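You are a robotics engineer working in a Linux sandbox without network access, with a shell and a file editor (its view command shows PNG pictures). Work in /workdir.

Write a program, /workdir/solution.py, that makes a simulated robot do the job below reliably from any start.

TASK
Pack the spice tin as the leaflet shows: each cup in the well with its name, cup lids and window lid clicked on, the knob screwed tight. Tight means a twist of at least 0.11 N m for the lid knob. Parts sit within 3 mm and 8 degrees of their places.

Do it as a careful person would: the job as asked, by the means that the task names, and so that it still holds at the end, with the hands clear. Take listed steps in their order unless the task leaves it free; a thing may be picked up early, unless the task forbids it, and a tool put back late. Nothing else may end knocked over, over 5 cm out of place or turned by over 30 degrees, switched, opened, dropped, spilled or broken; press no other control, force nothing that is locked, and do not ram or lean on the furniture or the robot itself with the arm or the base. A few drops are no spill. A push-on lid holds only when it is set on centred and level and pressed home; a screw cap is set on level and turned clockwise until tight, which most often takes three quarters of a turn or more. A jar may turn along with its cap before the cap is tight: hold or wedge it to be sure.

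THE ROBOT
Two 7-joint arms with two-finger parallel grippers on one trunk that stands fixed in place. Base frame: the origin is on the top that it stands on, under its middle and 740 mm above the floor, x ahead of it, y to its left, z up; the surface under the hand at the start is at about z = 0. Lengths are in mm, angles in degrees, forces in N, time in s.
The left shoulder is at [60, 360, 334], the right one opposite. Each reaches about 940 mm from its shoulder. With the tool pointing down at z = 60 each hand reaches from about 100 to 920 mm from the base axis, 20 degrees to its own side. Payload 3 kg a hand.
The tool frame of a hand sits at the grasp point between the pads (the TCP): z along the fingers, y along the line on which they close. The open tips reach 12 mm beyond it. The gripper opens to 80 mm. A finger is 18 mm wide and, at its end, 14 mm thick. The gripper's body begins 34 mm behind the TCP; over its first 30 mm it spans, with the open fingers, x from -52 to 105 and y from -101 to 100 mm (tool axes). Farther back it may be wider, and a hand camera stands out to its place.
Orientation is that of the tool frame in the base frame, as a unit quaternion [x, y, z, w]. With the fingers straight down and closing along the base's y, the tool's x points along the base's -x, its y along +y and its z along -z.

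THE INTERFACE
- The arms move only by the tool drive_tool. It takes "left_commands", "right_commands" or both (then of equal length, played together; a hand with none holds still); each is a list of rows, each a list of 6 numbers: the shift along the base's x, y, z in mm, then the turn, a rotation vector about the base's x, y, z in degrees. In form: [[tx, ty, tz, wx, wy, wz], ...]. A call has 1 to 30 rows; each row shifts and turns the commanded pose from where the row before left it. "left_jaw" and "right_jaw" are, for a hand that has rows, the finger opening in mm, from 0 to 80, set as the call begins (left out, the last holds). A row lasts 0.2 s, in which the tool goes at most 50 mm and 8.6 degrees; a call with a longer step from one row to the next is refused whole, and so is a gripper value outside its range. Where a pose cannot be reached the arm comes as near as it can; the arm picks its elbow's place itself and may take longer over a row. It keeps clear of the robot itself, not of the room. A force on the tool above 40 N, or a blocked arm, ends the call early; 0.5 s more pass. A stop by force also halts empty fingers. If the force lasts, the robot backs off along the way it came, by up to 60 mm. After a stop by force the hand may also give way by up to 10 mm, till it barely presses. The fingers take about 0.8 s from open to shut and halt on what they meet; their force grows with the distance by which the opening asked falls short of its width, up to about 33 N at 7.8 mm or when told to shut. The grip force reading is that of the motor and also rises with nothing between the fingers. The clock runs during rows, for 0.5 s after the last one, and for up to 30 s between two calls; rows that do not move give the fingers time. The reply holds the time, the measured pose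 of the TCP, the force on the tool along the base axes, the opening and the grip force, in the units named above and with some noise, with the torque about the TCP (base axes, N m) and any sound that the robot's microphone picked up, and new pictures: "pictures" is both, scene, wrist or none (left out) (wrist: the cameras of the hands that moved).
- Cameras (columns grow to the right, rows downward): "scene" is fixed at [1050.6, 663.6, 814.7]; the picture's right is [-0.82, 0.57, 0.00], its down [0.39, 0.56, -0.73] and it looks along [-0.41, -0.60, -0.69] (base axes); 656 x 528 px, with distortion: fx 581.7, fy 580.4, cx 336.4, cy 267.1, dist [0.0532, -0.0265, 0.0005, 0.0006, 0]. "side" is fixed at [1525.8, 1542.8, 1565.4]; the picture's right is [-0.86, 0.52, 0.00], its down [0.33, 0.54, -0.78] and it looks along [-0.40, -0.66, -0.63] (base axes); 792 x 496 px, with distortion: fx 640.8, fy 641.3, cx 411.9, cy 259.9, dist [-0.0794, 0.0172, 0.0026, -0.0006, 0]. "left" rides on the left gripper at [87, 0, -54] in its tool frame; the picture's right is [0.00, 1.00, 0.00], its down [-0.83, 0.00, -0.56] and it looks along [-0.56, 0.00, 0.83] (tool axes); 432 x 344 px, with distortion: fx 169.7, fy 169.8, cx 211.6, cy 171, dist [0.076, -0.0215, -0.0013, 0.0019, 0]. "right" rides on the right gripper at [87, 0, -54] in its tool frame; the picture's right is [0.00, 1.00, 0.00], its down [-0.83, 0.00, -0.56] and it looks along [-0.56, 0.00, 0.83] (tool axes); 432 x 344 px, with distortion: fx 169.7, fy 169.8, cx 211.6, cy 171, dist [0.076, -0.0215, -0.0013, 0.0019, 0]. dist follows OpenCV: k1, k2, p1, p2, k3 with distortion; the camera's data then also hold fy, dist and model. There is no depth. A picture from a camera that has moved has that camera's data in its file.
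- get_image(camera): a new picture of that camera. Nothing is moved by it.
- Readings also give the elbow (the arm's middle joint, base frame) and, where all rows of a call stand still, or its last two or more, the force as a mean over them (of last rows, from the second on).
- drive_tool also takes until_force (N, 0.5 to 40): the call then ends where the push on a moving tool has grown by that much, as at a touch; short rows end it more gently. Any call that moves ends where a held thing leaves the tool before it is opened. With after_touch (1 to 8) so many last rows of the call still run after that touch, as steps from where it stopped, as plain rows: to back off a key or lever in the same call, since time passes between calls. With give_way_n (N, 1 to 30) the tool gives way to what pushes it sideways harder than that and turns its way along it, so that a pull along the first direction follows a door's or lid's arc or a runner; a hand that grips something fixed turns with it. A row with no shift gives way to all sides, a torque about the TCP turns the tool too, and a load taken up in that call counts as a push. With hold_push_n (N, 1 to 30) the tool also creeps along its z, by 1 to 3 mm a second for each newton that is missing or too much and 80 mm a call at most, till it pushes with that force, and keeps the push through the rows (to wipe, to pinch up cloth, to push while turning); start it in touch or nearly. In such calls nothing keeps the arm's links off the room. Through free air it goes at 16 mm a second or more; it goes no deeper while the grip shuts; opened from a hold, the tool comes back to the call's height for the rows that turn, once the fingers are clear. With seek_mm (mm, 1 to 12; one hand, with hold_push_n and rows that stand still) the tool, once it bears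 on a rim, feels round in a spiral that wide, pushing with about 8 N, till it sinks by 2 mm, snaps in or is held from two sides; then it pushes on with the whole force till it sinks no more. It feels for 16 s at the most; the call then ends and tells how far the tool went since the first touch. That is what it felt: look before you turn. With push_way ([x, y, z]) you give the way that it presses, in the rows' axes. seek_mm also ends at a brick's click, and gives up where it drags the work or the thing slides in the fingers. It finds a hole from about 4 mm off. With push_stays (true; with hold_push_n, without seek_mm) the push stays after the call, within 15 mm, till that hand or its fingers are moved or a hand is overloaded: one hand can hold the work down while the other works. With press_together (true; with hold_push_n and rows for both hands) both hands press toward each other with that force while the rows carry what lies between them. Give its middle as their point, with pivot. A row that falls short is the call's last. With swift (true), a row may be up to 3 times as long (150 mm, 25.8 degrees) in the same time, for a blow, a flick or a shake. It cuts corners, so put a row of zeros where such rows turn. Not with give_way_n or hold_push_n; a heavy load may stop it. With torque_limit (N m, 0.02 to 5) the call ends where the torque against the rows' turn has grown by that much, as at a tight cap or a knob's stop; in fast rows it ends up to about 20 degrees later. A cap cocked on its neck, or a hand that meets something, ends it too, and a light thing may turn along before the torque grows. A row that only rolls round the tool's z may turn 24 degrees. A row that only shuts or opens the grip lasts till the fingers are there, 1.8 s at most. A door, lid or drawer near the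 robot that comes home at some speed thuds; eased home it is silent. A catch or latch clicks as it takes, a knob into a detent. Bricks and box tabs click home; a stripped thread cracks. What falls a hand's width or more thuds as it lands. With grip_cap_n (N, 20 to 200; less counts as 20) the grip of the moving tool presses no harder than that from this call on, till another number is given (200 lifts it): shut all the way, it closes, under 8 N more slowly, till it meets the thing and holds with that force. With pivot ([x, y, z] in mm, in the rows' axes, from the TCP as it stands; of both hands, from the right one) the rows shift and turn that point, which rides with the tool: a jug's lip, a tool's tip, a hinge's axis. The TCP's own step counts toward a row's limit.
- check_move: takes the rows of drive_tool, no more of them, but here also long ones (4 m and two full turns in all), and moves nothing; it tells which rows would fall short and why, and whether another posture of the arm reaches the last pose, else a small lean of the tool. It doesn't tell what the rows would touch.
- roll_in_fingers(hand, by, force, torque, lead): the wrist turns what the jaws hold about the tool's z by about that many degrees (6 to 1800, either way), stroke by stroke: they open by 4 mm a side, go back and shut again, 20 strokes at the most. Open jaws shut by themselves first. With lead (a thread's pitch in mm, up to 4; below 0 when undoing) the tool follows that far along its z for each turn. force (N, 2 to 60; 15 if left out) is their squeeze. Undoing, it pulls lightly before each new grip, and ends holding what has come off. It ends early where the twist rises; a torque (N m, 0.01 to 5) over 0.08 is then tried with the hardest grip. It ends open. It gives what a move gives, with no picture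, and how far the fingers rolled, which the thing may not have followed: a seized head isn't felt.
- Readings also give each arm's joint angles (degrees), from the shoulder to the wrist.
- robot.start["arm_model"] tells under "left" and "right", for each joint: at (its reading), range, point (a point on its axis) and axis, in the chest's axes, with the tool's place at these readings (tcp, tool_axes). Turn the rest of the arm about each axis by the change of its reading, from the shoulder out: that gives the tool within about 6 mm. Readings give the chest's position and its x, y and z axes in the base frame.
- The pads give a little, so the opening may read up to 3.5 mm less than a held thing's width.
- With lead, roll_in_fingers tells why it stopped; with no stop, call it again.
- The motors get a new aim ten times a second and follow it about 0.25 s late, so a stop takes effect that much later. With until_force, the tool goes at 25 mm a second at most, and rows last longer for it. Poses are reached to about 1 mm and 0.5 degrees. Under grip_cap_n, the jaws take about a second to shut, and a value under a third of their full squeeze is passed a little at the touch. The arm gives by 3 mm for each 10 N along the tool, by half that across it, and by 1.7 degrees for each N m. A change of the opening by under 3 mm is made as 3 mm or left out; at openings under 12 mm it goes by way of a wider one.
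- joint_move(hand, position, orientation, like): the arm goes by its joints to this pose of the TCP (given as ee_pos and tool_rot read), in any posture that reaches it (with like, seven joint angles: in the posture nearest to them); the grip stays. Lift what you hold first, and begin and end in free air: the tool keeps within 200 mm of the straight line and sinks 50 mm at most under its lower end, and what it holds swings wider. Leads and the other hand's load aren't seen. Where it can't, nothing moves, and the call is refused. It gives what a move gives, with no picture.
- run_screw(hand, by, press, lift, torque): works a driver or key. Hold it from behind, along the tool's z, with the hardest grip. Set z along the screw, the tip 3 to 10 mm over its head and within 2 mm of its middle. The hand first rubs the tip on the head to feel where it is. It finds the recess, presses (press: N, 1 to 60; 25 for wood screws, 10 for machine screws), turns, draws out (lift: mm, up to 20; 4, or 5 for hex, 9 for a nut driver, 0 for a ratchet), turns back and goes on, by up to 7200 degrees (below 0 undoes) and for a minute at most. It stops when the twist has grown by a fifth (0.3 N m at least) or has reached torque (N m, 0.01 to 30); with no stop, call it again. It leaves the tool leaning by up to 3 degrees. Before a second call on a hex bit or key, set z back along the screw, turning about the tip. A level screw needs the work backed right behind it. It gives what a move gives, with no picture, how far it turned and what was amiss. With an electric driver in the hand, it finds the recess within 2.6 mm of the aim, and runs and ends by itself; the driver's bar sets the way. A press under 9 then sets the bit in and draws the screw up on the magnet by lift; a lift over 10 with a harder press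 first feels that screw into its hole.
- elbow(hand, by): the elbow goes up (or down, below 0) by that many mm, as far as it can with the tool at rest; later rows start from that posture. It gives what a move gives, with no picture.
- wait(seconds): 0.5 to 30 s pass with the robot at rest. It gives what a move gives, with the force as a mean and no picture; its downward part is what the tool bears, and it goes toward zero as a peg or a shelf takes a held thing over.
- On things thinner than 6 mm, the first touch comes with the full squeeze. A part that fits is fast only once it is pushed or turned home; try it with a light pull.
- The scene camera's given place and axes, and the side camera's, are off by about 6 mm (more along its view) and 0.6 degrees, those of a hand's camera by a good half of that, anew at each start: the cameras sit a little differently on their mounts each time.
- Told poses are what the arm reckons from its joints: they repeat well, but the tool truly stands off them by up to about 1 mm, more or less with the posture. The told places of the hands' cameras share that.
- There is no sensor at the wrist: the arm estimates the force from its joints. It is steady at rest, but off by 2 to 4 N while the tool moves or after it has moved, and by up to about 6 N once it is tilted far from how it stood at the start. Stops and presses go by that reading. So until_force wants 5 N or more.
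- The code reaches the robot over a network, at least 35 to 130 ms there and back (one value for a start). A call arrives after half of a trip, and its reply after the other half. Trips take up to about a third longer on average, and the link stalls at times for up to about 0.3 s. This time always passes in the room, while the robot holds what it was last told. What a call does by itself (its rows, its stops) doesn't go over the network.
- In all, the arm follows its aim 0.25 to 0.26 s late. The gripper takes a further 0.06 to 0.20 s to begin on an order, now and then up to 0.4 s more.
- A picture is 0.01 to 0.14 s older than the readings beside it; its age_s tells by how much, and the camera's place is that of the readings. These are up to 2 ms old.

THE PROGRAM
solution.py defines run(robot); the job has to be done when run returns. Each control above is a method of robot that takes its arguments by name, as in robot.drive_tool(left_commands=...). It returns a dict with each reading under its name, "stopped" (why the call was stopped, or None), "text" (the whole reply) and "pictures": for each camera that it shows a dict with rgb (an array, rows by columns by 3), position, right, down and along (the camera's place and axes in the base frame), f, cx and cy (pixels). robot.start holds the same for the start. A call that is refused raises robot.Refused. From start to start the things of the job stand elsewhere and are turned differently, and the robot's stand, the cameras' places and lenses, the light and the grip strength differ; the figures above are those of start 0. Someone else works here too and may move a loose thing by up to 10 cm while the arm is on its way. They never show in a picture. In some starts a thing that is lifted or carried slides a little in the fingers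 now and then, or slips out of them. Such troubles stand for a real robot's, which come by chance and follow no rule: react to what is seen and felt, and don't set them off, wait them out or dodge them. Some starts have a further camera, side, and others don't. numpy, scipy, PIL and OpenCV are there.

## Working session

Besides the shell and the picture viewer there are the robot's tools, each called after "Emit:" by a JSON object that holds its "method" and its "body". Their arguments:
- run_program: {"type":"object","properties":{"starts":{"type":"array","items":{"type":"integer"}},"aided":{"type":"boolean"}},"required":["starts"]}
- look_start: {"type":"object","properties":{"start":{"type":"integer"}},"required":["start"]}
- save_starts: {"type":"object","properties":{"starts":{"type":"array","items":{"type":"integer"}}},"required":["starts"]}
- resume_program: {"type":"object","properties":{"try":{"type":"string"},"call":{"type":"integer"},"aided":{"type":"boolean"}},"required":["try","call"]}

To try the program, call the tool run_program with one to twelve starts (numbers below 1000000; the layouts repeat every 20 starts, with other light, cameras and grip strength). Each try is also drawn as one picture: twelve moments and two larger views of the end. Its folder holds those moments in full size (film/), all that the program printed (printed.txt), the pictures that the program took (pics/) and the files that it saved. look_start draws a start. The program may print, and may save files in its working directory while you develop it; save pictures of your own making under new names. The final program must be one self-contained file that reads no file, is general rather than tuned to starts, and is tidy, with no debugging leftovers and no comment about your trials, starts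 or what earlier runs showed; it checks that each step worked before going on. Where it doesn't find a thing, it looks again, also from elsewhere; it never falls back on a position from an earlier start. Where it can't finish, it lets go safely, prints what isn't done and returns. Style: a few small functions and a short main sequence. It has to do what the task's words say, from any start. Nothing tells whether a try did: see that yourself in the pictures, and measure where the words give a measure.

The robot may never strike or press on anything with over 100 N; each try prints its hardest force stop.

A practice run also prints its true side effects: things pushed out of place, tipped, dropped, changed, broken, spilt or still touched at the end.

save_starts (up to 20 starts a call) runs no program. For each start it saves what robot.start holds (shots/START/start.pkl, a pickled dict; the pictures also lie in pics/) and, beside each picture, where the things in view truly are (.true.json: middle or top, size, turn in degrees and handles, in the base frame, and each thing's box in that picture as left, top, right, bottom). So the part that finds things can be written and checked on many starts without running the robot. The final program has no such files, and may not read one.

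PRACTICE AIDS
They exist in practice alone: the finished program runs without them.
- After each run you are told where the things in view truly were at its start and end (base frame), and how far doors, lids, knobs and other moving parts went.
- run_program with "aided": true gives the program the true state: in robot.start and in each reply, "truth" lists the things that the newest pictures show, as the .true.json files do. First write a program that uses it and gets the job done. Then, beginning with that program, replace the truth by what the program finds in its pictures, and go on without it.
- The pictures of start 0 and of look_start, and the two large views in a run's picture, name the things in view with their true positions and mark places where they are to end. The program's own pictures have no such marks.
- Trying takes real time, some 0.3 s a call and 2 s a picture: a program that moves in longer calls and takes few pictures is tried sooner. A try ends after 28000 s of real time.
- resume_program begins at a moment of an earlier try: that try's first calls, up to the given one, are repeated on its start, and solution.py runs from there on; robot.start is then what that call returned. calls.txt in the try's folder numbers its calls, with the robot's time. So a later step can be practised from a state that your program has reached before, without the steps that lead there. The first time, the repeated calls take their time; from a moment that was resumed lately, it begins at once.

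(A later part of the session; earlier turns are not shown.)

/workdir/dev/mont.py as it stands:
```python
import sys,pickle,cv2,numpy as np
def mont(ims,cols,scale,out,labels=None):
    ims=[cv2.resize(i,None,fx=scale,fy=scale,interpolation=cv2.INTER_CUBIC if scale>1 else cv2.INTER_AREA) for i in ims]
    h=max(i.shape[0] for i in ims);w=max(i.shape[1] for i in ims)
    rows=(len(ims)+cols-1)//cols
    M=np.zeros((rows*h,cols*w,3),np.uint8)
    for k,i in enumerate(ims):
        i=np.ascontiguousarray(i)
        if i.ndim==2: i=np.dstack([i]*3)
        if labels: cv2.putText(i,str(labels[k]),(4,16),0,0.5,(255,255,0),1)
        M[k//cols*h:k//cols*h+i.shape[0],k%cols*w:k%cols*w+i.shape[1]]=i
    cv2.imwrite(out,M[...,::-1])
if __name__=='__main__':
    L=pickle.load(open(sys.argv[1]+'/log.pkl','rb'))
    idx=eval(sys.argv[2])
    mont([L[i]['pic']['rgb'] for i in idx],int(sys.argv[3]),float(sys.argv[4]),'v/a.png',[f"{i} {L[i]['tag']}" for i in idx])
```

```bash
cd /workdir && cat src/d_arm.py src/e_bench.py
```

```text
# ---------------------------------------------------------------- the arms

TRAVEL, LOW_CARRY, REACH, WRIST_RANGE = 135.0, 45.0, (272.0, 788.0), (-105.0, 195.0)
CAMERA, STILL = np.array([87.0, 0.0, -54.0]), [0.0] * 6


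def hand_pose(position, yaw, lean=0.0):
    """The fingers point down and the camera is on the side away from yaw; a lean lifts the camera."""
    matrix = pose(position, yaw)
    matrix[:3, :3] = matrix[:3, :3] @ Rotation.from_euler("y", 180 + lean, degrees=True).as_matrix()
    return matrix


def hand_yaw(tool):
    return heading(tool[:, 1]) - 90


def hand_points(opening):
    """Points on the fingers, the gripper's body and the camera, in the tool's axes."""
    fingers = [(x, side * (opening / 2 + y), z) for x in (-9, 9) for side in (-1, 1)
               for y, z in ((0, 12.5), (14, 12.5), (14, 2), (20, -8), (26, -20))]
    body = [(side * x, y, z) for y in np.linspace(-101, 101, 13) for side in (-1, 1) for x, z in ((21, -34), (31, -52))]
    fittings = [(x, y, z) for y in (-22, 0, 22)
                for x, z in ((-52, -45), (-52, -70), (40, -62), (60, -62), (77, -53), (95, -49), (112, -62))]
    return np.array(fingers + body + fittings)


class Arm:
    def __init__(self, robot, name):
        self.robot, self.name, self.side = robot, name, 1 if name == "left" else -1
        self.shoulder = np.array([60.0, 360.0 * self.side])
        self.border = 130.0  # how far it may reach across the middle while the other arm is parked
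        self.mount, self.sounds = np.zeros(6), ""
        self.held, self.grip = None, None
        self.read(robot.start)

    def read(self, reply):
        self.tool = pose(reply[self.name + "_ee_pos"])
        self.tool[:3, :3] = Rotation.from_quat(reply[self.name + "_tool_rot"]).as_matrix()
        self.opening, self.push = reply[self.name + "_opening"], reply[self.name + "_contact_force"][2]
        self.stopped = reply.get("stopped") or ""
        self.sounds += str(reply.get("heard") or "")

    def look(self):
        picture = self.robot.get_image(camera=self.name)["pictures"][self.name]
        return View(picture, self.tool, self.opening, self.mount)

    def bearing(self, tool):
        return heading(tool[:2, 3] - self.shoulder)

    def wrist(self, tool):
        """The hand's turn against the line from the shoulder, counted as the last joint runs."""
        return wrap(self.side * (self.bearing(tool) - hand_yaw(tool)) - 45) + 45

    def upright(self, position, wrist):
        return hand_pose(position, self.bearing(pose(position)) - self.side * wrist)

    def reaches(self, tool):
        wrist_point = tool[:2, 3] - 210 * tool[:2, 2]
        return (REACH[0] < np.linalg.norm(wrist_point - self.shoulder) < REACH[1]
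                and WRIST_RANGE[0] < self.wrist(tool) < WRIST_RANGE[1] and self.side * tool[1, 3] > -self.border)

    def rows(self, start, goal, step):
        """Rows from one pose to another that turn the way round which the wrist allows."""
        turn = self.bearing(goal) - self.bearing(start) - self.side * (self.wrist(goal) - self.wrist(start))
        first, last = (Rotation.from_matrix(end[:3, :3]) for end in (start, goal))
        tipping = (Rotation.from_euler("z", -turn, degrees=True) * last * first.inv()).as_rotvec(degrees=True)
        shift = goal[:3, 3] - start[:3, 3]
        count = int(max(np.linalg.norm(shift) / step, np.hypot(turn, np.linalg.norm(tipping)) / 8)) + 1
        shares = np.linspace(0, 1, count + 1)
        turns = (Rotation.from_euler("z", turn * shares, degrees=True)
                 * Rotation.from_rotvec(np.outer(shares, tipping), degrees=True))
        return np.c_[np.tile(shift / count, (count, 1)), (turns[1:] * turns[:-1].inv()).as_rotvec(degrees=True)].tolist()

    def drive(self, rows, jaw=None, **options):
        """Plays the rows till they end or are stopped; notices when the hand has lost its load."""
        if jaw is not None:
            options[self.name + "_jaw"] = float(jaw)
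        for start in range(0, len(rows), 30):
            self.read(self.robot.drive_tool(**{self.name + "_commands": rows[start:start + 30]}, **options))
            if self.held and ("left the tool" in self.stopped or self.opening < self.held.kind.width / 2):
                thing, self.held = self.held, None
                thing.pose = self.tool @ self.grip
                trace('SLIP', thing.name, self.tool[:3, 3], self.sounds[-12:])  #DBG
                raise Astray(self, thing)
            if self.stopped:
                break

    def go(self, *goals, step=None, within=3.0, rest=0, jaw=None):
        """Moves through free air by these poses, and makes up for what is missing at the last."""
        step = step or (22 if self.held else 40)
        for _ in range(4):
            path = [self.tool, *goals]
            self.drive(sum((self.rows(*leg, step) for leg in zip(path, path[1:])), []) + [STILL] * rest, jaw)
            if self.stopped:
                raise Trouble(f"the {self.name} arm was stopped: {self.stopped}")
            goals, miss = goals[-1:], np.linalg.norm(self.tool[:3, 3] - goals[-1][:3, 3])
            if miss < within:
                return
        if miss > 3:
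            raise OutOfReach(f"the {self.name} arm does not get to its place")

    def rise(self, z):
        if self.tool[2, 3] < z - 3:
            self.go(raised(self.tool, z), step=12 if self.held else 20, within=15)

    def low_level(self):
        """The tool's height at which the held thing just passes over what lies on the table."""
        return LOW_CARRY + self.tool[2, 3] - (self.tool @ self.grip)[2, 3]

    def feel_to(self, z, step):
        """Moves the tool to a height, or till it meets resistance; returns how far above that height it is."""
        self.drive(self.rows(self.tool, raised(self.tool, z), step), until_force=7.0)
        return self.tool[2, 3] - z

    def roll(self, by, torque):
        """Turns the knob in the fingers along its thread; returns how far they rolled."""
        reply = self.robot.roll_in_fingers(hand=self.name, by=by, force=20, torque=torque, lead=np.sign(by) * KNOB_PITCH)
        self.read(reply)
        return reply["fingers rolled"]

    def ease(self):
        if self.push > 3:
            self.drive([[0, 0, (self.push - 1) / 2.8, 0, 0, 0]])

    def let_go(self, opening):
        self.ease()
        self.held = None
        self.drive([STILL] * 3, jaw=opening)


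# ---------------------------------------------------------------- what stands where

class Bench:
    """The two arms and what they have seen: the tin, what is packed in it, and the loose things."""

    def __init__(self, robot):
        self.arms = self.left, self.right = Arm(robot, "left"), Arm(robot, "right")
        self.tin, self.packed, self.middle = None, {}, 0.0
        self.things, self.overviews, self.tried = [], [], []

    def filled(self):
        return [name for name in SPICES if name in self.packed]

    def note_packed(self, key, kind, where):
        self.packed[key] = Thing(kind, key, np.linalg.inv(self.tin) @ where)

    def home(self, arm):
        return hand_pose([470, arm.side * max(360, arm.side * self.middle + 380), 330], 0)

    def park(self, arm):
        if np.abs(arm.tool - self.home(arm)).max() > 15:
            self.travel(arm, self.home(arm))

    def other(self, arm):
        return self.right if arm is self.left else self.left

    def use(self, arm):
        self.park(self.other(arm))
        arm.border = abs(self.home(self.other(arm))[1, 3]) - 230
        return arm

    def travel(self, arm, goal, **options):
        """Goes above the things to a pose, and turns the hand only well away from the table's borders."""
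        path = [arm.tool, goal]
        if apart(*path) > 60 or abs(arm.wrist(goal) - arm.wrist(arm.tool)) > 25:
            inner = np.clip([end[:2, 3] for end in path], [460, self.middle - 420], [900, self.middle + 420])
            path[1:1] = [nudged(end, [*(point - end[:2, 3]), 0]) for end, point in zip(path, inner)]
        way = np.vstack([np.linspace(start[:2, 3], end[:2, 3], 20) for start, end in zip(path, path[1:])])
        low = arm.held and self.beside_tin(way, arm.held.kind.radius + 15).all()
        level = arm.low_level() if low else TRAVEL + 15 * ("window lid" in self.packed)
        arm.rise(level)
        arm.go(*[raised(end, max(end[2, 3], level)) for end in path[1:]], within=8, **options)

    def beside_tin(self, points, margin):
        return np.linalg.norm(points - self.tin[:2, 3], axis=-1) > TIN_RADIUS + margin

    def bring(self, arm, goal):
        """Carries the held thing toward a pose over the tin, low and over bare table as far as it can."""
        size = arm.held.kind.radius
        spots = np.array([(x, self.middle + y) for x in range(480, 721, 20) for y in range(-400, 401, 20)])
        low, high = (np.linspace(np.tile(end[:2, 3], (len(spots), 1)), spots, 30) for end in (arm.tool, goal))
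        cost = np.where(self.beside_tin(low, size + 20).all(0), 0, np.inf)
        for way, weight in ((low, 1), (high, 2)):
            risky = ~self.beside_tin(way, size)
            for thing in self.things:
                risky |= np.linalg.norm(way - thing.pose[:2, 3], axis=-1) < thing.kind.radius + size
            cost += np.linalg.norm(way[-1] - way[0], axis=1) * (weight + 6 * risky.mean(0))
        stop = arm.upright([*spots[cost.argmin()], 0], arm.wrist(goal))
        if size < 50 and cost.min() < np.inf and arm.reaches(stop):
            self.travel(arm, stop)

    def look_from(self, arm, tool, **options):
        self.travel(arm, tool, rest=2, **options)
        return arm.look()

    def notice(self, view):
        """Brings the list of loose things up to date with a picture; returns those that it shows."""
        view.hide(drum(self.tin, TIN_RADIUS + 2, TIN_RIM + 3))
        found = [thing for thing in find_things(view, self.things) if apart(thing.pose, self.tin) > TIN_RADIUS]

        def gone(thing):
            plain = view.shows(drum(thing.pose, min(thing.kind.radius, 60), thing.kind.height)).all()
            return plain and view.slant(thing.pose[:3, 3]) < 0.75 or any(
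                apart(thing.pose, other.pose) < 25 and other.score > thing.score - 0.15 for other in found)

        self.things = distinct([thing for thing in self.things if not gone(thing)] + found)
        return [thing for thing in found if thing in self.things]

    def survey(self, arm, outward=False):
        """Looks over the table on this arm's side of the tin, ahead or toward the table's end."""
        self.use(arm)
        if outward:
            stations = [(x, y, 230, -85, 0) for x, y in ((620, 170), (620, 340), (620, 480), (400, 480), (400, 300))]
        else:
            stations = [(620, y, 215, 0, 0) for y in (100, 290, 480)] + [(440, y, 225, 0, 20) for y in (480, 270)]
        for x, y, z, wrist, lean in stations:
            position = [x, self.middle + arm.side * y, z]
            view = self.look_from(arm, arm.upright(position, wrist) if outward else hand_pose(position, 0, lean), jaw=80)
            self.overviews.append(view)
            self.notice(view)
        trace('survey', [(t.name, t.pose[:2, 3].round(), round(float(t.score), 2)) for t in self.things])  #DBG

    def recall(self, name):
        """The loose thing of this name that is next to take; looks over the table again if none is known."""
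        for arm, outward in [(arm, outward) for outward in (False, True) for arm in self.arms[::-1]] + [(None, None)]:
            known = [thing for thing in self.things if thing.name == name]
            if known:
                best = max(thing.score for thing in known)
                return min((thing for thing in known if thing.score > best - 0.12),
                           key=lambda thing: apart(thing.pose, self.tin))
            if arm:
                self.survey(arm, outward)
        raise Trouble(f"no {name} is to be seen on the table")

    def off_table(self, points):
        return np.min([view.off_table(points) for view in self.overviews], axis=0)

    def clearance(self, tool, opening, taken=None):
        """How far the hand at this pose stays from the tin's wall and from all parts but one."""
        points = carry(tool, hand_points(opening))
        outward = np.linalg.norm(points[:, :2] - self.tin[:2, 3], axis=1) - TIN_RADIUS
        gaps = [np.maximum(outward - 1 if self.beside_tin(tool[:2, 3], 0) else -outward - 3, points[:, 2] - TIN_RIM)]
        parts = [(thing.kind, thing.pose) for thing in self.things if thing is not taken]
        for kind, where in parts + [(thing.kind, self.tin @ thing.pose) for thing in self.packed.values()]:
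            for x, y, radius, height in kind.body * int(apart(where, tool) < 250):
                offset = points - carry(where, np.array([x, y, height]))
                gaps.append(np.maximum(np.linalg.norm(offset[:, :2], axis=1) - radius, offset[:, 2]))
        return np.min(gaps)

    def hidden(self, tool, thing):
        """Whether the tin's wall stands between the camera of a hand at this pose and a thing beside it."""
        sight = np.linspace(carry(tool, CAMERA), thing.pose[:3, 3] + [0, 0, thing.kind.height / 2], 30)
        return self.beside_tin(sight[-1, :2], 0) and (~self.beside_tin(sight[:, :2], 0) & (sight[:, 2] < TIN_RIM + 8)).any()

    def intrusion(self, tool):
        """How far the hand at this pose stands out toward the leaflet or beyond the table's ends."""
        points = carry(tool, hand_points(60))
        points = points[(points[:, 0] < 420) | (np.abs(points[:, 1] - self.middle) > 480)]
        points[:, 0] = np.minimum(points[:, 0], 560)
        return self.off_table(points).max() if len(points) else 0.0

    def tin_outline(self, view, tin):
        """The edges that the tin shows from above, with what is packed in it so far."""
        def shown(key):
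            return moved(self.packed[key].kind.tops[0], self.packed[key].pose)

        if "window lid" in self.packed:
            return shown("window lid")
        if "inner lid" in self.packed:
            inside = [shown("inner lid")]
        else:
            inside = [shown(name + " lid" if name + " lid" in self.packed else name) for name in self.filled()]
            inside.append(label_outline(view, tin, self.filled()))
        return np.vstack([TIN_OUTLINE, seen_inside(view, tin, np.vstack(inside))])

    def tin_guesses(self, view):
        """Groups of poses that the tin may have, the likeliest first."""
        yield around(self.tin, 3)
        if "inner lid" not in self.packed and (guess := find_open_tin(view, self.filled())) is not None:
            yield around(guess, 3)
        rings = ((107.7, 84.7), WINDOW_SEAT + 14.7) if "window lid" in self.packed else ((105.2,), TIN_RIM)
        for _, middle in find_rings(view, *rings, least=0.3)[:2]:
            yield [pose(middle, yaw_of(self.tin) + turn) for turn in sorted(range(-28, 29, 4), key=abs)]

    def track(self, view):
        """Finds the tin in a picture, where it was or elsewhere; tells whether it did."""
        spreads = (5, 5, 0, 0, 0, 3 * ("window lid" not in self.packed))
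        fits = []
        for guesses in self.tin_guesses(view):
            fits += [fit([view], self.tin_outline(view, guess), guess, spreads) for guess in guesses]
            tin, quality = max(fits, key=lambda result: result[1])
            if quality > 0.55:
                break
        trace('  track', tin[:2, 3], round(yaw_of(tin), 1), round(quality, 2), 'first', round(fits[0][1], 2), round(apart(fits[0][0], tin), 1))  #DBG
        if quality > 0.45:
            self.tin = tin
        return quality > 0.45


def find_tin(bench, arm):
    """Looks for the empty tin, first in the middle of the table and then beside it."""
    for x, y in ((540, -40), (640, -40), (540, 200), (540, -200), (440, 0)):
        tin = find_open_tin(bench.look_from(arm, hand_pose([x, y, 290], 0, 10), jaw=80))
        if tin is not None:
            return tin
    raise Trouble("the tin is not to be seen")


def true_up(bench, arm):
    """Learns the error of this arm's camera mount from the labels in the empty tin."""
    for attempt in range(3):
        if bench.tin is None or attempt:
            bench.tin = find_tin(bench, bench.use(arm))
            bench.middle = bench.middle or bench.tin[1, 3]
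        bench.use(arm)
        views = []
        for wrist, z in ((-90, 135), (-25, 190), (45, 108), (115, 190), (180, 108)):
            tool = arm.upright([*bench.tin[:2, 3], z], wrist)
            views.append(bench.look_from(arm, nudged(tool, [*(35 * along(hand_yaw(tool))), 0]), jaw=80))
        try:
            arm.mount, bench.tin = calibrate(views)
            return
        except Trouble:
            continue
    raise Trouble(f"the {arm.name} camera could not be trued up on the tin's labels")
```

```bash
cd /workdir && cat src/f_steps.py
```

```text
# ---------------------------------------------------------------- taking and putting down

@dataclass
class Step:
    """One part to be packed."""
    key: str        # what it is called once it is in
    kind: Kind
    wanted: str     # the name of the loose thing
    base: str       # the packed part that it rests on, or None for the tin itself
    seat: np.ndarray  # its pose on that base
    entry: float    # the height over the seat at which it may first touch


@dataclass
class Grip:
    arm: Arm
    tool: np.ndarray
    opening: float
    width: float
    plain: bool     # whether the part can be packed as it is held


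def seat_pose(bench, step):
    return bench.tin @ (bench.packed[step.base].pose if step.base else np.eye(4)) @ step.seat


def seat_turns(bench, step, seat):
    """The turns about its seat's axis with which a part may go in, the best first."""
    if step.kind is SCOOP:
        return [0]
    if step.kind is INNER_LID:
        return [0, 180]
    if apart(seat, bench.tin) < 30:
        return sorted(range(0, 360, 60), key=lambda turn: abs(wrap(yaw_of(seat) + turn)))
    outward = heading(seat[:2, 3] - bench.tin[:2, 3]) - yaw_of(seat)
    return [outward + turn for turn in ((0, 180) if step.kind is CUP else (0, 25, -25, 180))]


def setting_pose(bench, step, arm, grip, seat):
    """The pose of the tool that holds the part on its seat, or None where this arm cannot."""
    for turn in seat_turns(bench, step, seat):
        tool = seat @ pose([0, 0], turn) @ np.linalg.inv(grip)
        if arm.reaches(tool):
            return tool
    return None


def grip_choices(thing):
    """Ways to take a thing: the tool's pose, the opening before and after, and how awkward it is."""
    kind = thing.kind
    ways = [(kind.grip, turn, kind.opening, kind.width, 0) for turn in range(0, 360, 180 if kind is SCOOP else 10)]
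    if kind is SCOOP:
        ways += [((15, 0, kind.grip[2]), half + askew, 30 + 0.6 * abs(askew), kind.width, 10 + abs(askew))
                 for half in (0, 180) for askew in (0, -15, 15, -25, 25, -35, 35, -43, 43)]
        ways += [((0, 0, kind.grip[2]), turn, 80, 75, 60) for turn in (90, 270)]
    for point, turn, opening, width, awkward in ways:
        for lean, rise in [(0, 0), (25, 2.5)] + [(0, 2.5), (0, 5)] * int(thing.pose[2, 3] > 2):
            tool = hand_pose(carry(thing.pose, np.array(point)) + [0, 0, rise], yaw_of(thing.pose) + turn, lean)
            crooked = np.degrees(abs(tool[:3, 1] @ thing.pose[:3, 2]))
            if crooked < 12:
                yield tool, opening, width, awkward + (lean or 6 * rise) + 2 * round(crooked)


def held_pose(thing, tool):
    """A thing's pose in the axes of the tool once the fingers have shut on it and turned it their way."""
    askew, where = hand_yaw(tool) - yaw_of(thing.pose), thing.pose
    if thing.kind.round:
        where = where @ pose([0, 0], askew)
    elif thing.kind is SCOOP:
        where = pose(tool[:2, 3], wrap(askew, 90)) @ pose(-tool[:2, 3]) @ where
    held = np.linalg.inv(tool) @ where
    held = nudged(np.eye(4), [0, 0, 0, np.degrees(np.arctan(held[1, 2] / held[2, 2])), 0, 0]) @ held
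    return nudged(held, [0, -held[1, 3], 0])


def choose_grip(bench, step, thing, tried=()):
    """The grip that keeps the hand clear of everything, needs no second one if it can, and was not tried."""
    best, seat = (np.inf, None), seat_pose(bench, step)
    for tool, opening, width, awkward in grip_choices(thing):
        arms = [arm for arm in bench.arms if arm.reaches(tool)]
        clearance = bench.clearance(tool, opening, thing) if arms else 0
        if clearance < 2.5:
            continue
        cost = awkward + 4 * bench.intrusion(tool) - 3 * min(clearance, 15)
        cost += 20 * bench.hidden(nudged(tool, [0, 0, 20]), thing)
        for arm in arms:
            plain = not awkward and setting_pose(bench, step, arm, held_pose(thing, tool), seat) is not None
            strain = abs(arm.wrist(tool) - 20) / 15 + np.linalg.norm(tool[:2, 3] - arm.shoulder) / 10
            strain += 5 * abs(wrap(hand_yaw(tool) - hand_yaw(arm.tool))) / 180
            strain += 12 * sum(old.arm is arm and abs(arm.wrist(old.tool) - arm.wrist(tool)) < 25 for old in tried)
            best = min(best, (cost + strain + 70 * (not plain), Grip(arm, tool, opening, width, plain)),
                       key=lambda choice: choice[0])
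    if best[1] is None:
        raise Trouble(f"no hand can get at the {thing.kind.name}")
    return best[1]


def take(bench, thing, grip):
    """Comes down to a thing, looks once more and shuts the fingers; tells whether they hold it."""
    arm, kind = grip.arm, thing.kind
    above = max(grip.tool[2, 3] + 12, thing.pose[2, 3] + kind.height + 22)
    arm.go(raised(grip.tool, above), step=14, rest=2, jaw=grip.opening)
    where, quality = locate(arm.look(), kind, thing.pose, kind.outlines[-1:])
    trace('  second', (where - thing.pose)[:2, 3], round(wrap(yaw_of(where) - yaw_of(thing.pose)), 1), round(quality, 2))  #DBG
    if bench.hidden(arm.tool, thing):
        where = thing.pose
    elif quality < 0.42:
        return False
    tool, thing.pose = where @ np.linalg.inv(thing.pose) @ grip.tool, where
    arm.go(raised(tool, above), within=0.5)
    short = arm.feel_to(tool[2, 3], step=3.5)
    trace('  take', thing.name, tool[:3, 3], 'short', round(short, 1), arm.tool[:3, 3])  #DBG
    if short > 2:
        return False
    arm.grip = held_pose(thing, arm.tool)
    arm.drive([STILL], jaw=0)
    trace('  width', arm.opening)  #DBG
    if abs(arm.opening - grip.width) > 3:
        arm.drive([STILL] * 3, jaw=grip.opening)
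        return False
    arm.held = thing
    return True


def free_spots(bench, arm):
    """Places on the table, the nearest first, where the held thing is out of the way and easy to take."""
    size, spots = arm.held.kind.radius, []
    for x in range(440, 720, 20):
        for y in range(-460, 461, 20):
            spot = pose([x, bench.middle + y])
            gap = min([apart(spot, thing.pose) - thing.kind.radius - size for thing in bench.things], default=99)
            if gap > 20 and apart(spot, bench.tin) > max(235, TIN_RADIUS + size + 20):
                spots.append(spot)
    spots = [spot for spot in spots if not bench.off_table(drum(spot, size + 25, 0)).any()]
    return sorted(spots, key=lambda spot: apart(spot, arm.tool) + apart(spot, bench.tin))


def put_aside(bench, arm, step=None):
    """Sets the held thing down on the table; with a step, so that one hand can pack it from there."""
    thing, seat = arm.held, step and seat_pose(bench, step)
    for spot in free_spots(bench, arm):
        where = pose(spot[:2, 3], yaw_of(seat if step and thing.kind is SCOOP else arm.tool @ arm.grip))
        tools = [where @ pose([0, 0], turn) @ np.linalg.inv(arm.grip) for turn in (0, 20, -20, 45, -45, 90, -90, 180)]
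        tools = [tool for tool in tools if arm.reaches(tool) and bench.clearance(tool, 80) > 3]
        if not tools or step and not choose_grip(bench, step, Thing(thing.kind, "", tools[0] @ arm.grip)).plain:
            continue
        trace('  aside', tools[0][:3, 3])  #DBG
        bench.travel(arm, tools[0])
        if arm.feel_to(tools[0][2, 3] - 3, step=4) < 11:
            arm.let_go(min(80, arm.opening + 14))
            bench.things.append(Thing(thing.kind, thing.name, tools[0] @ arm.grip))
            return
    raise Trouble(f"there is no free place for the {thing.kind.name}")


def fetch(bench, step):
    """Finds the step's part, looks at it again from close by and takes it; returns the arm that holds it."""
    for _ in range(12):
        thing = bench.recall(step.wanted)
        first = choose_grip(bench, step, thing, bench.tried)
        bench.tried.append(first)
        arm = bench.use(first.arm)
        view = bench.look_from(arm, raised(first.tool, step.kind.hover), jaw=80)
        seen = [other for other in bench.notice(view) if other.name == thing.name and apart(other.pose, thing.pose) < 15]
        trace(' fetch', step.key, arm.name, 'yaw', round(hand_yaw(first.tool)), 'plain', first.plain, thing.pose[:2, 3], [(t.pose[:2, 3], round(float(t.score), 2)) for t in seen])  #DBG
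        if not seen:
            bench.things = [other for other in bench.things if other is not thing]
            bench.notice(bench.look_from(arm, raised(arm.tool, 230)))
            continue
        thing = seen[0]
        grip = choose_grip(bench, step, thing, bench.tried[:-1])
        if grip.arm is not arm or abs(arm.wrist(grip.tool) - arm.wrist(first.tool)) > 35:
            continue
        arm.go(raised(grip.tool, arm.tool[2, 3]), jaw=grip.opening)
        if take(bench, thing, grip):
            bench.things.remove(thing)
            if grip.plain:
                return arm
            put_aside(bench, arm, step)
    raise Trouble(f"the {step.kind.name} could not be taken")


# ---------------------------------------------------------------- packing

def check_hold(arm, view):
    """Measures how the part lies in the fingers now, and hides it in the view; tells whether it was seen."""
    kind, expected = arm.held.kind, arm.tool @ arm.grip
    how = (3, 0.1, 0.7, 0, 1, 0), (2.5, 1.5, 1, 0.6)
    where, quality = fit([view], kind.outlines[-1], expected, *how)
    if quality < 0.55:
        slides = [expected @ pose([x, 0, z]) for z in (0, -3) for x in (0, -4, 4)]
        where, quality = best_fit([view], kind.outlines[-1:], slides, *how)
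    slid = np.linalg.norm((where - expected)[:3, 3]) > 2
    trace('  hold', (np.linalg.inv(expected) @ where)[:3, 3], 'tilt', round(tilt_of(where), 1), round(quality, 2))  #DBG
    if quality > (0.5 if slid else 0.65):
        arm.grip = np.linalg.inv(arm.tool) @ where
    where = arm.tool @ arm.grip
    if kind.radius < 50:
        view.hide(drum(where, kind.radius + 1, kind.height) if kind is not SCOOP else
                  carry(where, np.array([(x, y, z) for x in (-39, 39) for y in (-10, 10) for z in (0, 14)])))
    else:
        for yaw in range(0, 360, 15):
            view.hide(carry(where, np.array([[*(radius * along(yaw + turn)), z] for radius in kind.rings[0]
                                             for turn in (-8, 8) for z in (-1, kind.rings[1] + 1)])))
    return quality > (0.5 if slid else 0.3)


def find_base(bench, step, view):
    """Measures anew the packed part that the step's part rests on."""
    if step.base:
        base = bench.packed[step.base]
        spreads = (2, 2, 0, 0, 0, 2 * (not base.kind.round))
        where, quality = best_fit([view], base.kind.tops, [bench.tin @ base.pose], spreads, (1, 0.8, 0.6))
        trace('  base', (np.linalg.inv(bench.tin) @ where - base.pose)[:2, 3], round(quality, 2))  #DBG
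        if quality > 0.4:
            bench.note_packed(step.base, base.kind, where)


def aim(bench, step, arm):
    """Holds the part over its seat and measures both; returns the tool's pose that seats it, or None."""
    hold_seen = False
    for height in (0, 0, 80, 0, 160, 0):
        tool = setting_pose(bench, step, arm, arm.grip, seat_pose(bench, step))
        if tool is None:
            break
        if arm.tool[2, 3] < arm.low_level() and bench.beside_tin(arm.tool[:2, 3], 0):
            bench.bring(arm, tool)
        view = bench.look_from(arm, raised(tool, step.kind.hover + height))
        hold_seen |= check_hold(arm, view)
        if bench.track(view) and hold_seen:
            find_base(bench, step, view)
            tool = setting_pose(bench, step, arm, arm.grip, seat_pose(bench, step))
            if tool is not None and not height and apart(tool, arm.tool) < 10:
                return tool
    return None


def set_in(arm, step, tool):
    """Lowers the part onto its seat; tells whether it got down there."""
    lowest = BODY_OVER_RIM if step.kind is CUP else 0
    arm.go(raised(tool, arm.tool[2, 3]))
    if arm.feel_to(tool[2, 3] + step.entry, step=5) > 3:
        return False
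    arm.go(nudged(tool, [0, 0, step.entry]), within=0.4)
    trace('  entry', arm.tool[:3, 3] - tool[:3, 3])  #DBG
    arm.sounds = ""
    arm.feel_to(max(tool[2, 3] - 4, lowest), step=1.4)
    gap = arm.tool[2, 3] - max(tool[2, 3], lowest)
    trace('  set', tool[:3, 3], 'gap', round(gap, 1), arm.tool[:3, 3], arm.push, arm.sounds)  #DBG
    return gap < (2 if step.kind is CUP else 3.2)


def press_home(arm):
    """Pushes in small steps till the lid is heard to snap; tells whether it did."""
    for _ in range(14):
        if "snap" in arm.sounds or "click" in arm.sounds:
            return True
        if arm.push > 31:
            break
        arm.drive([[0, 0, -1.5, 0, 0, 0]])
        trace('   press', arm.tool[:3, 3], arm.push, arm.sounds)  #DBG
    return False


def screw_tight(arm):
    """Turns the knob clockwise till a fresh grip turns it no more; undoes it if it jams early or runs free."""
    arm.ease()
    thing, arm.held, turned = arm.held, None, 0.0
    for _ in range(6):
        gained = arm.roll(720, KNOB_TWIST)
        turned += gained
        trace('   roll', turned, arm.tool[:3, 3], arm.stopped)  #DBG
        tight = "rose to the torque" in arm.stopped and gained < 30
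        if tight and turned > KNOB_THREAD / 2:
            return
        if tight or turned > 2 * KNOB_THREAD:
            break
    arm.roll(-min(turned, KNOB_THREAD) - 360, 2 * KNOB_TWIST)
    arm.let_go(KNOB.opening)
    raise Astray(arm, thing)


def look_round(bench, arm, spot, heights):
    """Pictures of a spot from several sides, the first one with the hand turned as it is."""
    first = arm.wrist(arm.tool)
    way = -70 if first > 45 else 70
    tools = [arm.upright([*spot, z], first + way * turn) for turn, z in zip((0, 1, 2), heights)]
    return [bench.look_from(arm, tool) for tool in tools if arm.reaches(tool)]


def accept(bench, step, where, quality):
    """Notes the part as packed if it was seen well and lies flat on its seat; tells whether it does."""
    seat, points = seat_pose(bench, step), step.kind.tops[0][:, :3]
    shift = carry(where, points).mean(0) - carry(seat, points).mean(0)
    rise = np.abs(carry(where, points) - carry(seat, points))[:, 2].max()
    turn = wrap(yaw_of(where) - yaw_of(seat), 360 if step.kind is SCOOP else 180) * (not step.kind.round)
    trace('  inspect', step.key, shift, 'rise', round(rise, 1), 'turn', round(turn, 1), round(quality, 2))  #DBG
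    if quality > 0.45 and rise < 3.2 and np.linalg.norm(shift[:2]) < 3.2 and abs(turn) < 6:
        bench.note_packed(step.key, step.kind, nudged(seat, [*shift[:2], 0, 0, 0, turn]))
    return step.key in bench.packed


def fasten(bench, step, arm):
    """Makes the part fast on its seat and lets it go; tells whether it is packed."""
    thing, kind, seat = arm.held, step.kind, seat_pose(bench, step)
    thing.pose = arm.tool @ arm.grip
    if kind in LOOSE_FITS:
        arm.let_go(arm.opening + (7 if kind is CUP else 11))
        views = look_round(bench, arm, seat[:2, 3], (kind.hover, kind.hover + 10))
        if not accept(bench, step, *locate_freely(views, kind, [seat])):
            raise Astray(arm, thing)
        return True
    if kind is KNOB:
        screw_tight(arm)
    elif not press_home(arm):
        return False
    arm.let_go(kind.width + 12)
    bench.note_packed(step.key, kind, seat)
    return True


def seen_on_table(bench, arm, thing):
    """Looks for a fallen part on the table, from up to four sides; tells whether it stands there."""
    spot = np.clip(thing.pose[:2, 3], [430, bench.middle - 450], [700, bench.middle + 450])
    before = sum(other.name == thing.name for other in bench.things)
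    for wrist, z in ((0, 210), (80, 190), (160, 190), (-80, 190)):
        bench.notice(bench.look_from(arm, arm.upright([*spot, z], wrist), jaw=80))
        if wrist == 0: report(thing)  #DBG
        if sum(other.name == thing.name for other in bench.things) > before:
            return True
    return False


def lift_out(bench, step, thing):
    """Takes a part that lies aslant or in the tin and sets it on the table, unless it holds fast."""
    grip = choose_grip(bench, step, thing, bench.tried)
    bench.tried.append(grip)
    arm = bench.use(grip.arm)
    bench.travel(arm, raised(grip.tool, step.kind.hover + 10), jaw=grip.opening)
    if not take(bench, thing, grip):
        raise Astray(arm, thing)
    if arm.feel_to(arm.tool[2, 3] + 20, step=3) < -4:
        arm.feel_to(grip.tool[2, 3], step=3)
        arm.let_go(grip.opening)
        raise Trouble(f"the {thing.kind.name} is stuck where it does not belong")
    put_aside(bench, arm, step)


def recover(bench, step, arm, thing):
    """Finds a part that has gone astray: on the table, on its seat, or where it has to be lifted out."""
    if bench.beside_tin(thing.pose[:2, 3], 0) and seen_on_table(bench, arm, thing):
        return
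    arm.rise(step.kind.hover)
    arm.let_go(80)
    views = look_round(bench, arm, thing.pose[:2, 3], [step.kind.hover + 20] * 3)
    report(thing)  #DBG
    bench.track(views[0])
    others = [bench.tin @ other.pose for other in bench.packed.values() if other.kind is thing.kind]
    where, quality = search(views, thing.kind, thing.pose, others + [other.pose for other in bench.things])
    trace('FOUND', where[:3, 3], 'tilt', round(tilt_of(where)), round(quality, 2))  #DBG
    if quality < 0.58:
        if not seen_on_table(bench, arm, thing):
            raise Trouble(f"the {thing.kind.name} that went astray is not to be found")
    elif not (step.kind in LOOSE_FITS and accept(bench, step, where, quality)):
        lift_out(bench, step, Thing(thing.kind, thing.name, where))


def put_in(bench, step, arm):
    """Brings the held part to its seat and makes it fast; if that fails twice, sets it on the table again."""
    for _ in range(2):
        tool = aim(bench, step, arm)
        if tool is None:
            break
        if set_in(arm, step, tool) and fasten(bench, step, arm):
            return
        trace('AGAIN', step.key)  #DBG
    trace('ASIDE', step.key)  #DBG
    put_aside(bench, arm, step)


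def pack(bench, step):
    """Packs the step's part, with new tries where something goes wrong."""
    astray, bench.tried = None, []
    for _ in range(12):
        try:
            if astray:
                recover(bench, step, astray.arm, astray.thing)
                astray = None
            for arm in bench.arms:
                if arm.held:
                    put_aside(bench, arm, step)
            if step.key not in bench.packed:
                put_in(bench, step, fetch(bench, step))
            if step.key in bench.packed:
                return
        except Astray as event:
            astray = event
        except OutOfReach as trouble:
            print(f"Trying again, as {trouble}.")
    raise Trouble(f"the {step.kind.name} does not go into its place")


def leaflet():
    """The steps in the order of the leaflet."""
    steps = [Step(name, CUP, name, None, well_pose(np.eye(4), name), 12) for name in SPICES]
    steps += [Step(name + " lid", CUP_LID, "cup lid", name, pose([0, 0, CUP_LID_SEAT]), 9) for name in SPICES]
    steps += [Step("inner lid", INNER_LID, "inner lid", None, pose([0, 0, TIN_LEDGE]), 28)]
    steps += [Step(name + " scoop", SCOOP, "scoop", "inner lid", pose([0, side * CRADLE_OFFSET, INNER_PLATE]), 9)
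              for name, side in (("first", -1), ("second", 1))]
    steps += [Step("window lid", WINDOW_LID, "window lid", None, pose([0, 0, WINDOW_SEAT]), 14)]
    return steps + [Step("knob", KNOB, "knob", "window lid", pose([0, 0, KNOB_START]), 14)]


def clear_away(bench):
    """Sets down what a hand still holds and takes both hands away."""
    for arm in sorted(bench.arms, key=lambda arm: arm.tool[2, 3]):
        try:
            if arm.held:
                put_aside(bench, arm)
            bench.park(arm)
        except (Trouble, arm.robot.Refused) as trouble:
            print("While clearing away:", trouble)


def run(robot):
    bench, steps = Bench(robot), leaflet()
    try:
        for arm in bench.arms:
            true_up(bench, arm)
            bench.survey(arm)
        for step in steps:
            pack(bench, step)
    except (Trouble, robot.Refused) as trouble:
        print(f"Stopped: {trouble}.")
        print("Not done:", ", ".join(step.key for step in steps if step.key not in bench.packed))
    clear_away(bench)
```

```bash
cd /workdir && cat dev/wrap.py dev/inject.py dev/ed.py dev/lib.py dev/t.py; ls runs | tail -30; ls runs/025_start40 | head; ls runs/025_start40/pics | wc -l
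```

```text
# ======== development wrapper
import pickle as _pk, time as _tm, traceback as _tb
np.set_printoptions(suppress=True, linewidth=200, precision=1, legacy='1.25')
_LOG, _STATE = [], dict(n=0, t=0.0, pic=0, last={}, bench=None)
_OUT = open('trace.txt', 'w')
def trace(*a):
    head = f"[{_STATE['n']} p{_STATE['pic'] - 1} {_STATE['t']:.0f}s]"
    print(head, *a, file=_OUT, flush=True)
    if a[0].strip().isupper(): print(head, *a)
def report(thing):
    tr = _LOG[-1]['truth'] or []
    same = [t for t in tr if (t['name'] == thing.name + ' cup' if thing.kind is CUP else t['name'].endswith(thing.kind.name) or (thing.kind is KNOB and 'knob' in t['name']))]
    same.sort(key=lambda t: np.hypot(*(t['centre'][:2] - thing.pose[:2, 3])))
    trace('FELL', [(t['name'], t['centre'], t['tilt'], t['foot_top_z']) for t in same[:1]], 'tin', _STATE['bench'].tin[:2, 3])
class _Proxy:
    def __init__(s, r): s.r = r; s.start = r.start; s.Refused = r.Refused; _STATE['last'].update(r.start)
    def __getattr__(s, name):
        def call(**kw):
            rep = getattr(s.r, name)(**kw); _STATE['n'] += 1
            _STATE['last'].update({k: v for k, v in rep.items() if k != 'pictures'}); _STATE['t'] = _STATE['last']['time']
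            if name == 'get_image':
                cam = kw['camera']; b = _STATE['bench']; arm = b and getattr(b, cam, None)
                _LOG.append(dict(cam=cam, n=_STATE['n'], pic=rep['pictures'][cam], truth=rep.get('truth'), state={k: v for k, v in _STATE['last'].items() if k not in ('pictures', 'arm_model', 'truth', 'text')},
                                 mount=arm and arm.mount.copy(), held=arm and arm.held and arm.held.kind.name, grip=arm and arm.grip, tin=b and b.tin, packed=b and {k: v.pose for k, v in b.packed.items()}, tag=''))
                _STATE['pic'] += 1
            elif rep.get('stopped') and not any(k in rep['stopped'] for k in ('as much as was asked', 'left the tool', 'rose to the torque')): trace('STOP', rep['stopped'][:150], rep.get('stops so far'))
            if rep.get('heard') and rep['heard'] not in ('snap', 'thud'): trace('HEARD', rep['heard'])
            return rep
        return call
_run, _init = run, Bench.__init__
def _init2(self, robot): _init(self, robot); _STATE['bench'] = self
Bench.__init__ = _init2
def run(robot):
    try: _run(_Proxy(robot))
    except Exception: _tb.print_exc(); raise
    finally: _pk.dump(_LOG, open('log.pkl', 'wb')); trace('END', len(_STATE['bench'].packed), _STATE['last'].get('stops so far') or '')

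# ======== injected drops (development only)
_DROPS = {'chilli': (7, 0, 22), 'salt': (0, 3, 40), 'turmeric lid': (0, 0, None), 'chilli lid': (15, 10, None), 'cumin lid': (-25, 10, None), 'mustard lid': (20, -20, 40),
          'inner lid': (9, 4, None), 'first scoop': (0, 0, None), 'second scoop': (5, 14, None), 'window lid': (7, 0, None), 'knob': (20, 0, 10)}
_set_in = set_in
def set_in(arm, step, tool):
    if step.key in _DROPS:
        dx, dy, dz = _DROPS.pop(step.key)
        arm.go(nudged(raised(tool, arm.tool[2, 3] if dz is None else tool[2, 3] + dz), [dx, dy, 0]))
        trace('INJECT', step.key, arm.tool[:3, 3])
        arm.drive([STILL] * 3, jaw=arm.opening + 12) if False else None
        thing, arm.held = arm.held, None
        thing.pose = arm.tool @ arm.grip
        arm.drive([STILL] * 3, jaw=arm.opening + 8)
        raise Astray(arm, thing)
    return _set_in(arm, step, tool)
A,B,C,D,E,F=['/workdir/src/'+n for n in 'a_vision.py b_tin.py c_parts.py d_arm.py e_bench.py f_steps.py'.split()]
def sub(path, old, new, count=1):
    s=open(path).read()
    assert s.count(old)>=1, (path, old)
    if count==1: assert s.count(old)==1, (path, old, s.count(old))
    open(path,'w').write(s.replace(old,new))
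def between(path, start, end, new):
    s=open(path).read(); a=s.index(start); b=s.index(end,a+1) if end else len(s)
    open(path,'w').write(s[:a]+new+s[b:])
import pickle,sys,glob,time,types
sys.path.insert(0,'/workdir/dev')
import numpy as np, cv2
from mont import mont
np.set_printoptions(suppress=True,linewidth=170,precision=2)
S=types.ModuleType('S'); sys.modules['S']=S
exec(compile(''.join(open(f).read() for f in sorted(glob.glob('/workdir/src/*.py'))),'main','exec'),S.__dict__)
def toolpose(st,h):
    T=np.eye(4); T[:3,:3]=S.Rotation.from_quat(st[h+'_tool_rot']).as_matrix(); T[:3,3]=st[h+'_ee_pos']; return T
def view(l,mount=np.zeros(6)):
    return S.View(l['pic'],toolpose(l['state'],l['cam']),l['state'][l['cam']+'_opening'],mount)
def draw(v,items,scale=3,crop=None,mask=False):
    im=v.rgb.copy()
    if mask: im[v.free==0]*=0.6
    im=cv2.resize(np.clip(im*1.2,0,255).astype(np.uint8),None,fx=scale,fy=scale,interpolation=cv2.INTER_CUBIC)
    U=[]
    for o,T in items:
        o,P,N=S.in_sight(v,o,T)
        for u in (v.project(P)+0.5)*scale-0.5: cv2.circle(im,(int(round(u[0])),int(round(u[1]))),0 if scale<3 else 1,(0,255,0),-1); U.append(u)
    if crop:
        c=((np.max(U,0)+np.min(U,0))/2).astype(int); im=cv2.getRectSubPix(im,(crop,crop),tuple(map(float,c)))
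    return im
S.trace=lambda *a:None
def load(r): return pickle.load(open(f'/workdir/runs/{r}/log.pkl','rb'))
from lib import *
L=load('025_start40')
def go(idx,spot):
    V=[view(L[i],L[i]['mount']) for i in idx]; sc={}
    S.trace=lambda k,t,y,o: sc.__setitem__(t,max(sc.get(t,(0,0)),(round(float(o),2),y)))
    t0=time.time(); W,q=S.fallen_knob(V,np.array([*spot,0.])); print(idx,W[:3,3],W[:3,2],sc,round(time.time()-t0,1))
go((105,106),(660,-610)); go((110,111),(570,-490)); go((114,115,116),(585,-485)); go((131,132),(580,-480))
for i in (107,108,124,125,126,127,128,129,130):
    v=view(L[i],L[i]['mount']); print(i,[(p.mean(0).round(),len(p),v.off_table(S.drum(S.pose(p.mean(0)),25,0)).max()) for p in S.dark_patches(v,12)])
013_start28
013_start29
014_start22
015_start30
016_start31
016_start32
017_start32
018_start31
018_start32
018_start33
019_start32
019_start33
020_start31
021_start31
022_start34
022_start35
022_start36
022_start37
022_start38
022_start39
023_start36
024_start34
025_start40
025_start41
025_start42
025_start43
025_start44
025_start45
026_start45
027_start43
calls.txt
film
film.png
log.pkl
pics
printed.txt
solution.py
trace.txt
368
```

```bash
cd /workdir && cat runs/027_start43/trace.txt | tail -30; echo; tail -30 runs/026_start45/trace.txt; echo; grep -n "knob" -A40 runs/025_start40/trace.txt | head -80
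```

```text
4:[47 p20 89s] survey [('cup lid', array([557., 379.]), 0.94), ('cup lid', array([437., 358.]), 0.93), ('cup lid', array([580., 463.]), 0.92), ('cup lid', array([712.,  71.]), 0.9), ('cup lid', array([708.,  -3.]), 0.88), ('cumin', array([689., -93.]), 0.88), ('window lid', array([516., 165.]), 0.86), ('mint', array([ 724., -271.]), 0.86), ('cup lid', array([686., 286.]), 0.85), ('mustard', array([ 727., -428.]), 0.84), ('inner lid', array([ 499., -338.]), 0.83), ('chilli', array([ 661., -517.]), 0.8), ('cup lid', array([744., 172.]), 0.78), ('turmeric', array([ 735., -348.]), 0.75), ('salt', array([ 696., -170.]), 0.71), ('rock salt', array([ 464., -599.]), 0.69), ('scoop', array([646.,  47.]), 0.68), ('knob', array([ 664., -614.]), 0.86), ('scoop', array([ 645., -216.]), 0.6), ('knob', array([ 633., -245.]), 0.56), ('knob', array([ 640., -619.]), 0.54)]
5-[49 p21 93s]  fetch turmeric right yaw 50 plain True [ 735.3 -347.8] [(array([ 734.3, -350.6]), 0.92)]
6-[52 p22 97s]   second [-0.1 -0.2] 0.0 0.83
7-[57 p22 102s]   take turmeric [ 734.2 -350.8   40.5] short 0.1 [ 734.8 -350.7   40.6]
8-[58 p22 104s]   width 51.0
9-[63 p23 113s]   hold [-2.8 -0.1  0.1] tilt 0.8 0.61
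10-[63 p23 113s]   track [520.4 -90.4] 90.5 0.76 first 0.76 0.0
11-[69 p23 121s]   entry [ 0.  -0.3 12.1]
12-[70 p23 123s]   set [522.8 -91.7  44.6] gap 2.6 [521.9 -91.4  52.1] 0.8 
13-[70 p23 123s] AGAIN turmeric
14-[73 p24 126s]   hold [ 1.8 -0.1 -1.3] tilt 0.7 0.8
15-[73 p24 126s]   track [520.1 -90.5] 90.4 0.77 first 0.77 0.0
16-[76 p24 131s]   entry [-0.2  0.1 12.1]
17-[77 p24 133s]   set [521.5 -91.   45.9] gap 0.6 [521.5 -91.2  50.1] 1.1 
18-[83 p26 141s]   inspect turmeric [ 1.2 -0.4  0.8] rise 1.6 turn -0.0 0.99
19-[85 p27 145s]  fetch chilli right yaw 10 plain True [ 660.8 -516.5] [(array([ 659. , -517.7]), 0.85)]
20-[88 p28 149s]   second [1.7 3.6] 0.0 0.04
21-[91 p29 153s]  fetch chilli right yaw -20 plain True [ 659.  -517.7] []
22-[95 p31 158s]  fetch chilli right yaw -40 plain True [ 653.8 -429.7] [(array([ 653.7, -430. ]), 0.87)]
23-[98 p32 162s]   second [-0.5 -0.2] 0.0 0.63
24-[100 p32 165s]   take chilli [ 653.2 -430.2   40.5] short 0.7 [ 652.8 -429.9   41.2]
25-[101 p32 167s]   width 51.1
26-[106 p33 177s]   hold [ 0.2 -0.1  0.3] tilt 0.2 0.8
27-[106 p33 177s]   track [520.6 -90.6] 90.1 0.83 first 0.83 0.0
28-[111 p33 184s]   entry [ 0.1  0.3 11.8]
29-[112 p33 186s]   set [520.3 -25.3  44.9] gap -0.1 [520.2 -24.5  49.4] 2.5 
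30-[118 p35 193s]   inspect chilli [ 0.5 -0.1  0.8] rise 2.1 turn 0.0 0.99
31-[120 p36 196s]  fetch mint right yaw 30 plain True [ 722.2 -270.9] [(array([ 723.2, -271.8]), 0.91)]
32-[123 p37 200s]   second [-0.4 -0.2] 0.0 0.84
33-[128 p37 205s]   take mint [ 722.8 -272.    40.5] short -0.6 [ 722.6 -272.4   39.9]
34-[129 p37 207s]   width 51.1
35-[130 p37 208s] SLIP mint [ 722.3 -272.2   84.9] 
36-[133 p38 211s] FELL [('mint cup', [704.0, -289.0, 18.0], 0, [0.0, 36.0])] tin [520.6 -90.6]
37-[135 p39 214s]  fetch mint right yaw 0 plain True [ 704.7 -289.5] [(array([ 704.9, -289.5]), 0.9)]
38-[138 p40 218s]   second [-0.6 -0.2] 0.0 0.71
39-[141 p40 221s]   take mint [ 704.3 -289.7   40.5] short 0.2 [ 704.2 -289.6   40.7]
40-[142 p40 223s]   width 51.1
41-[147 p41 234s]   hold [-0.7  0.   0.8] tilt 0.3 0.81
42-[147 p41 234s]   track [520.3 -90.6] 90.2 0.76 first 0.76 0.0
43-[153 p41 242s]   entry [-0.6 -0.5 12.2]
44-[154 p41 244s]   set [462.6 -57.5  43.9] gap 0.5 [462.4 -57.8  50. ] -0.8 
--
238:[605 p105 906s]  fetch knob right yaw -60 plain True [ 664.2 -614. ] [(array([ 663.9, -614.2]), 0.88)]
239-[608 p106 910s]   second [-0.2 -0.3] 0.0 0.98
240:[613 p106 915s]   take knob [ 663.8 -614.5   22. ] short 0.0 [ 663.7 -614.1   22. ]
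241-[614 p106 916s]   width 28.1
242:[616 p106 920s] SLIP knob [ 627.9 -415.9   66.4] 
243-[619 p107 924s] FELL [] tin [521.  -89.3]
244:[621 p108 926s]  fetch knob right yaw 0 plain True [ 577.3 -482.5] [(array([ 573.2, -486.9]), 0.69)]
245-[624 p109 931s]   second [0.6 0.6] 0.0 0.53
246:[628 p109 935s]   take knob [ 573.7 -486.2   22. ] short 0.1 [ 574.5 -486.6   22.1]
247-[629 p109 936s]   width 16.9
248:[633 p110 942s]  fetch knob right yaw 30 plain True [ 573.7 -486.2] [(array([ 573.7, -488.5]), 0.73)]
249-[636 p111 947s]   second [ 0.9 -0.9] 0.0 0.42
250:[639 p112 951s]  fetch knob right yaw 60 plain True [ 573.7 -488.5] [(array([ 575.5, -490.8]), 0.7)]
251-[642 p113 955s]   second [ 1.2 -0.2] 0.0 0.42
252:[644 p113 958s]   take knob [ 576.7 -491.    22. ] short 0.1 [ 576.6 -490.9   22.1]
253-[645 p113 959s]   width 17.1
254:[649 p114 965s]  fetch knob right yaw 90 plain True [ 576.7 -491. ] [(array([ 579.5, -493. ]), 0.69)]
255-[652 p115 970s]   second [0.6 1.1] 0.0 0.36
256:[655 p116 974s]  fetch knob right yaw -240 plain True [ 579.5 -493. ] [(array([ 582.5, -491. ]), 0.75)]
257-[658 p117 978s]   second [ 0.2 -0.3] 0.0 0.45
258:[661 p117 982s]   take knob [ 582.7 -491.3   22. ] short -0.4 [ 581.9 -491.7   21.6]
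259-[662 p117 983s] STOP stopped in row 1 (right hand): the force on the tool passed its limit at 40 N (the readings are from after the stop); the commanded pose is now the me 1, the hardest at 40 N
260-[662 p117 983s]   width 28.3
261-[667 p118 993s]   hold [-4.7 -0.  -0.3] tilt 0.6 0.24
262-[667 p118 993s]   track [520.9 -86.9] 89.4 0.89 first 0.89 0.0
263-[669 p119 994s]   hold [ 1.1  0.  -0.3] tilt 0.7 0.0
264-[669 p119 994s]   track [520.9 -87.1] 89.4 0.87 first 0.87 0.0
265-[671 p120 996s]   hold [0. 0. 0.] tilt 0.3 0.0
266-[671 p120 996s]   track [521.3 -86.8] 89.4 0.88 first 0.88 0.0
267-[673 p121 998s]   hold [-0.5 -0.  -3. ] tilt 0.4 0.29
268-[673 p121 998s]   track [521.  -86.9] 89.4 0.87 first 0.87 0.0
269-[675 p122 1001s]   hold [2.7 0.  0.4] tilt 0.3 0.21
270-[675 p122 1001s]   track [521.1 -87. ] 89.4 0.87 first 0.87 0.0
271-[677 p123 1004s]   hold [ 1.7 -0.  -3.4] tilt 0.3 0.21
272-[677 p123 1004s]   track [520.8 -86.8] 89.4 0.88 first 0.88 0.0
273:[677 p123 1004s] ASIDE knob
274-[677 p123 1004s]   aside [680.   87.2  21.6]
275:[685 p124 1027s]  fetch knob left yaw -40 plain True [680.   87.2] []cat: runs/027_start43/trace.txt: No such file or directory
tail: cannot open 'runs/026_start45/trace.txt' for reading: No such file or directory
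```

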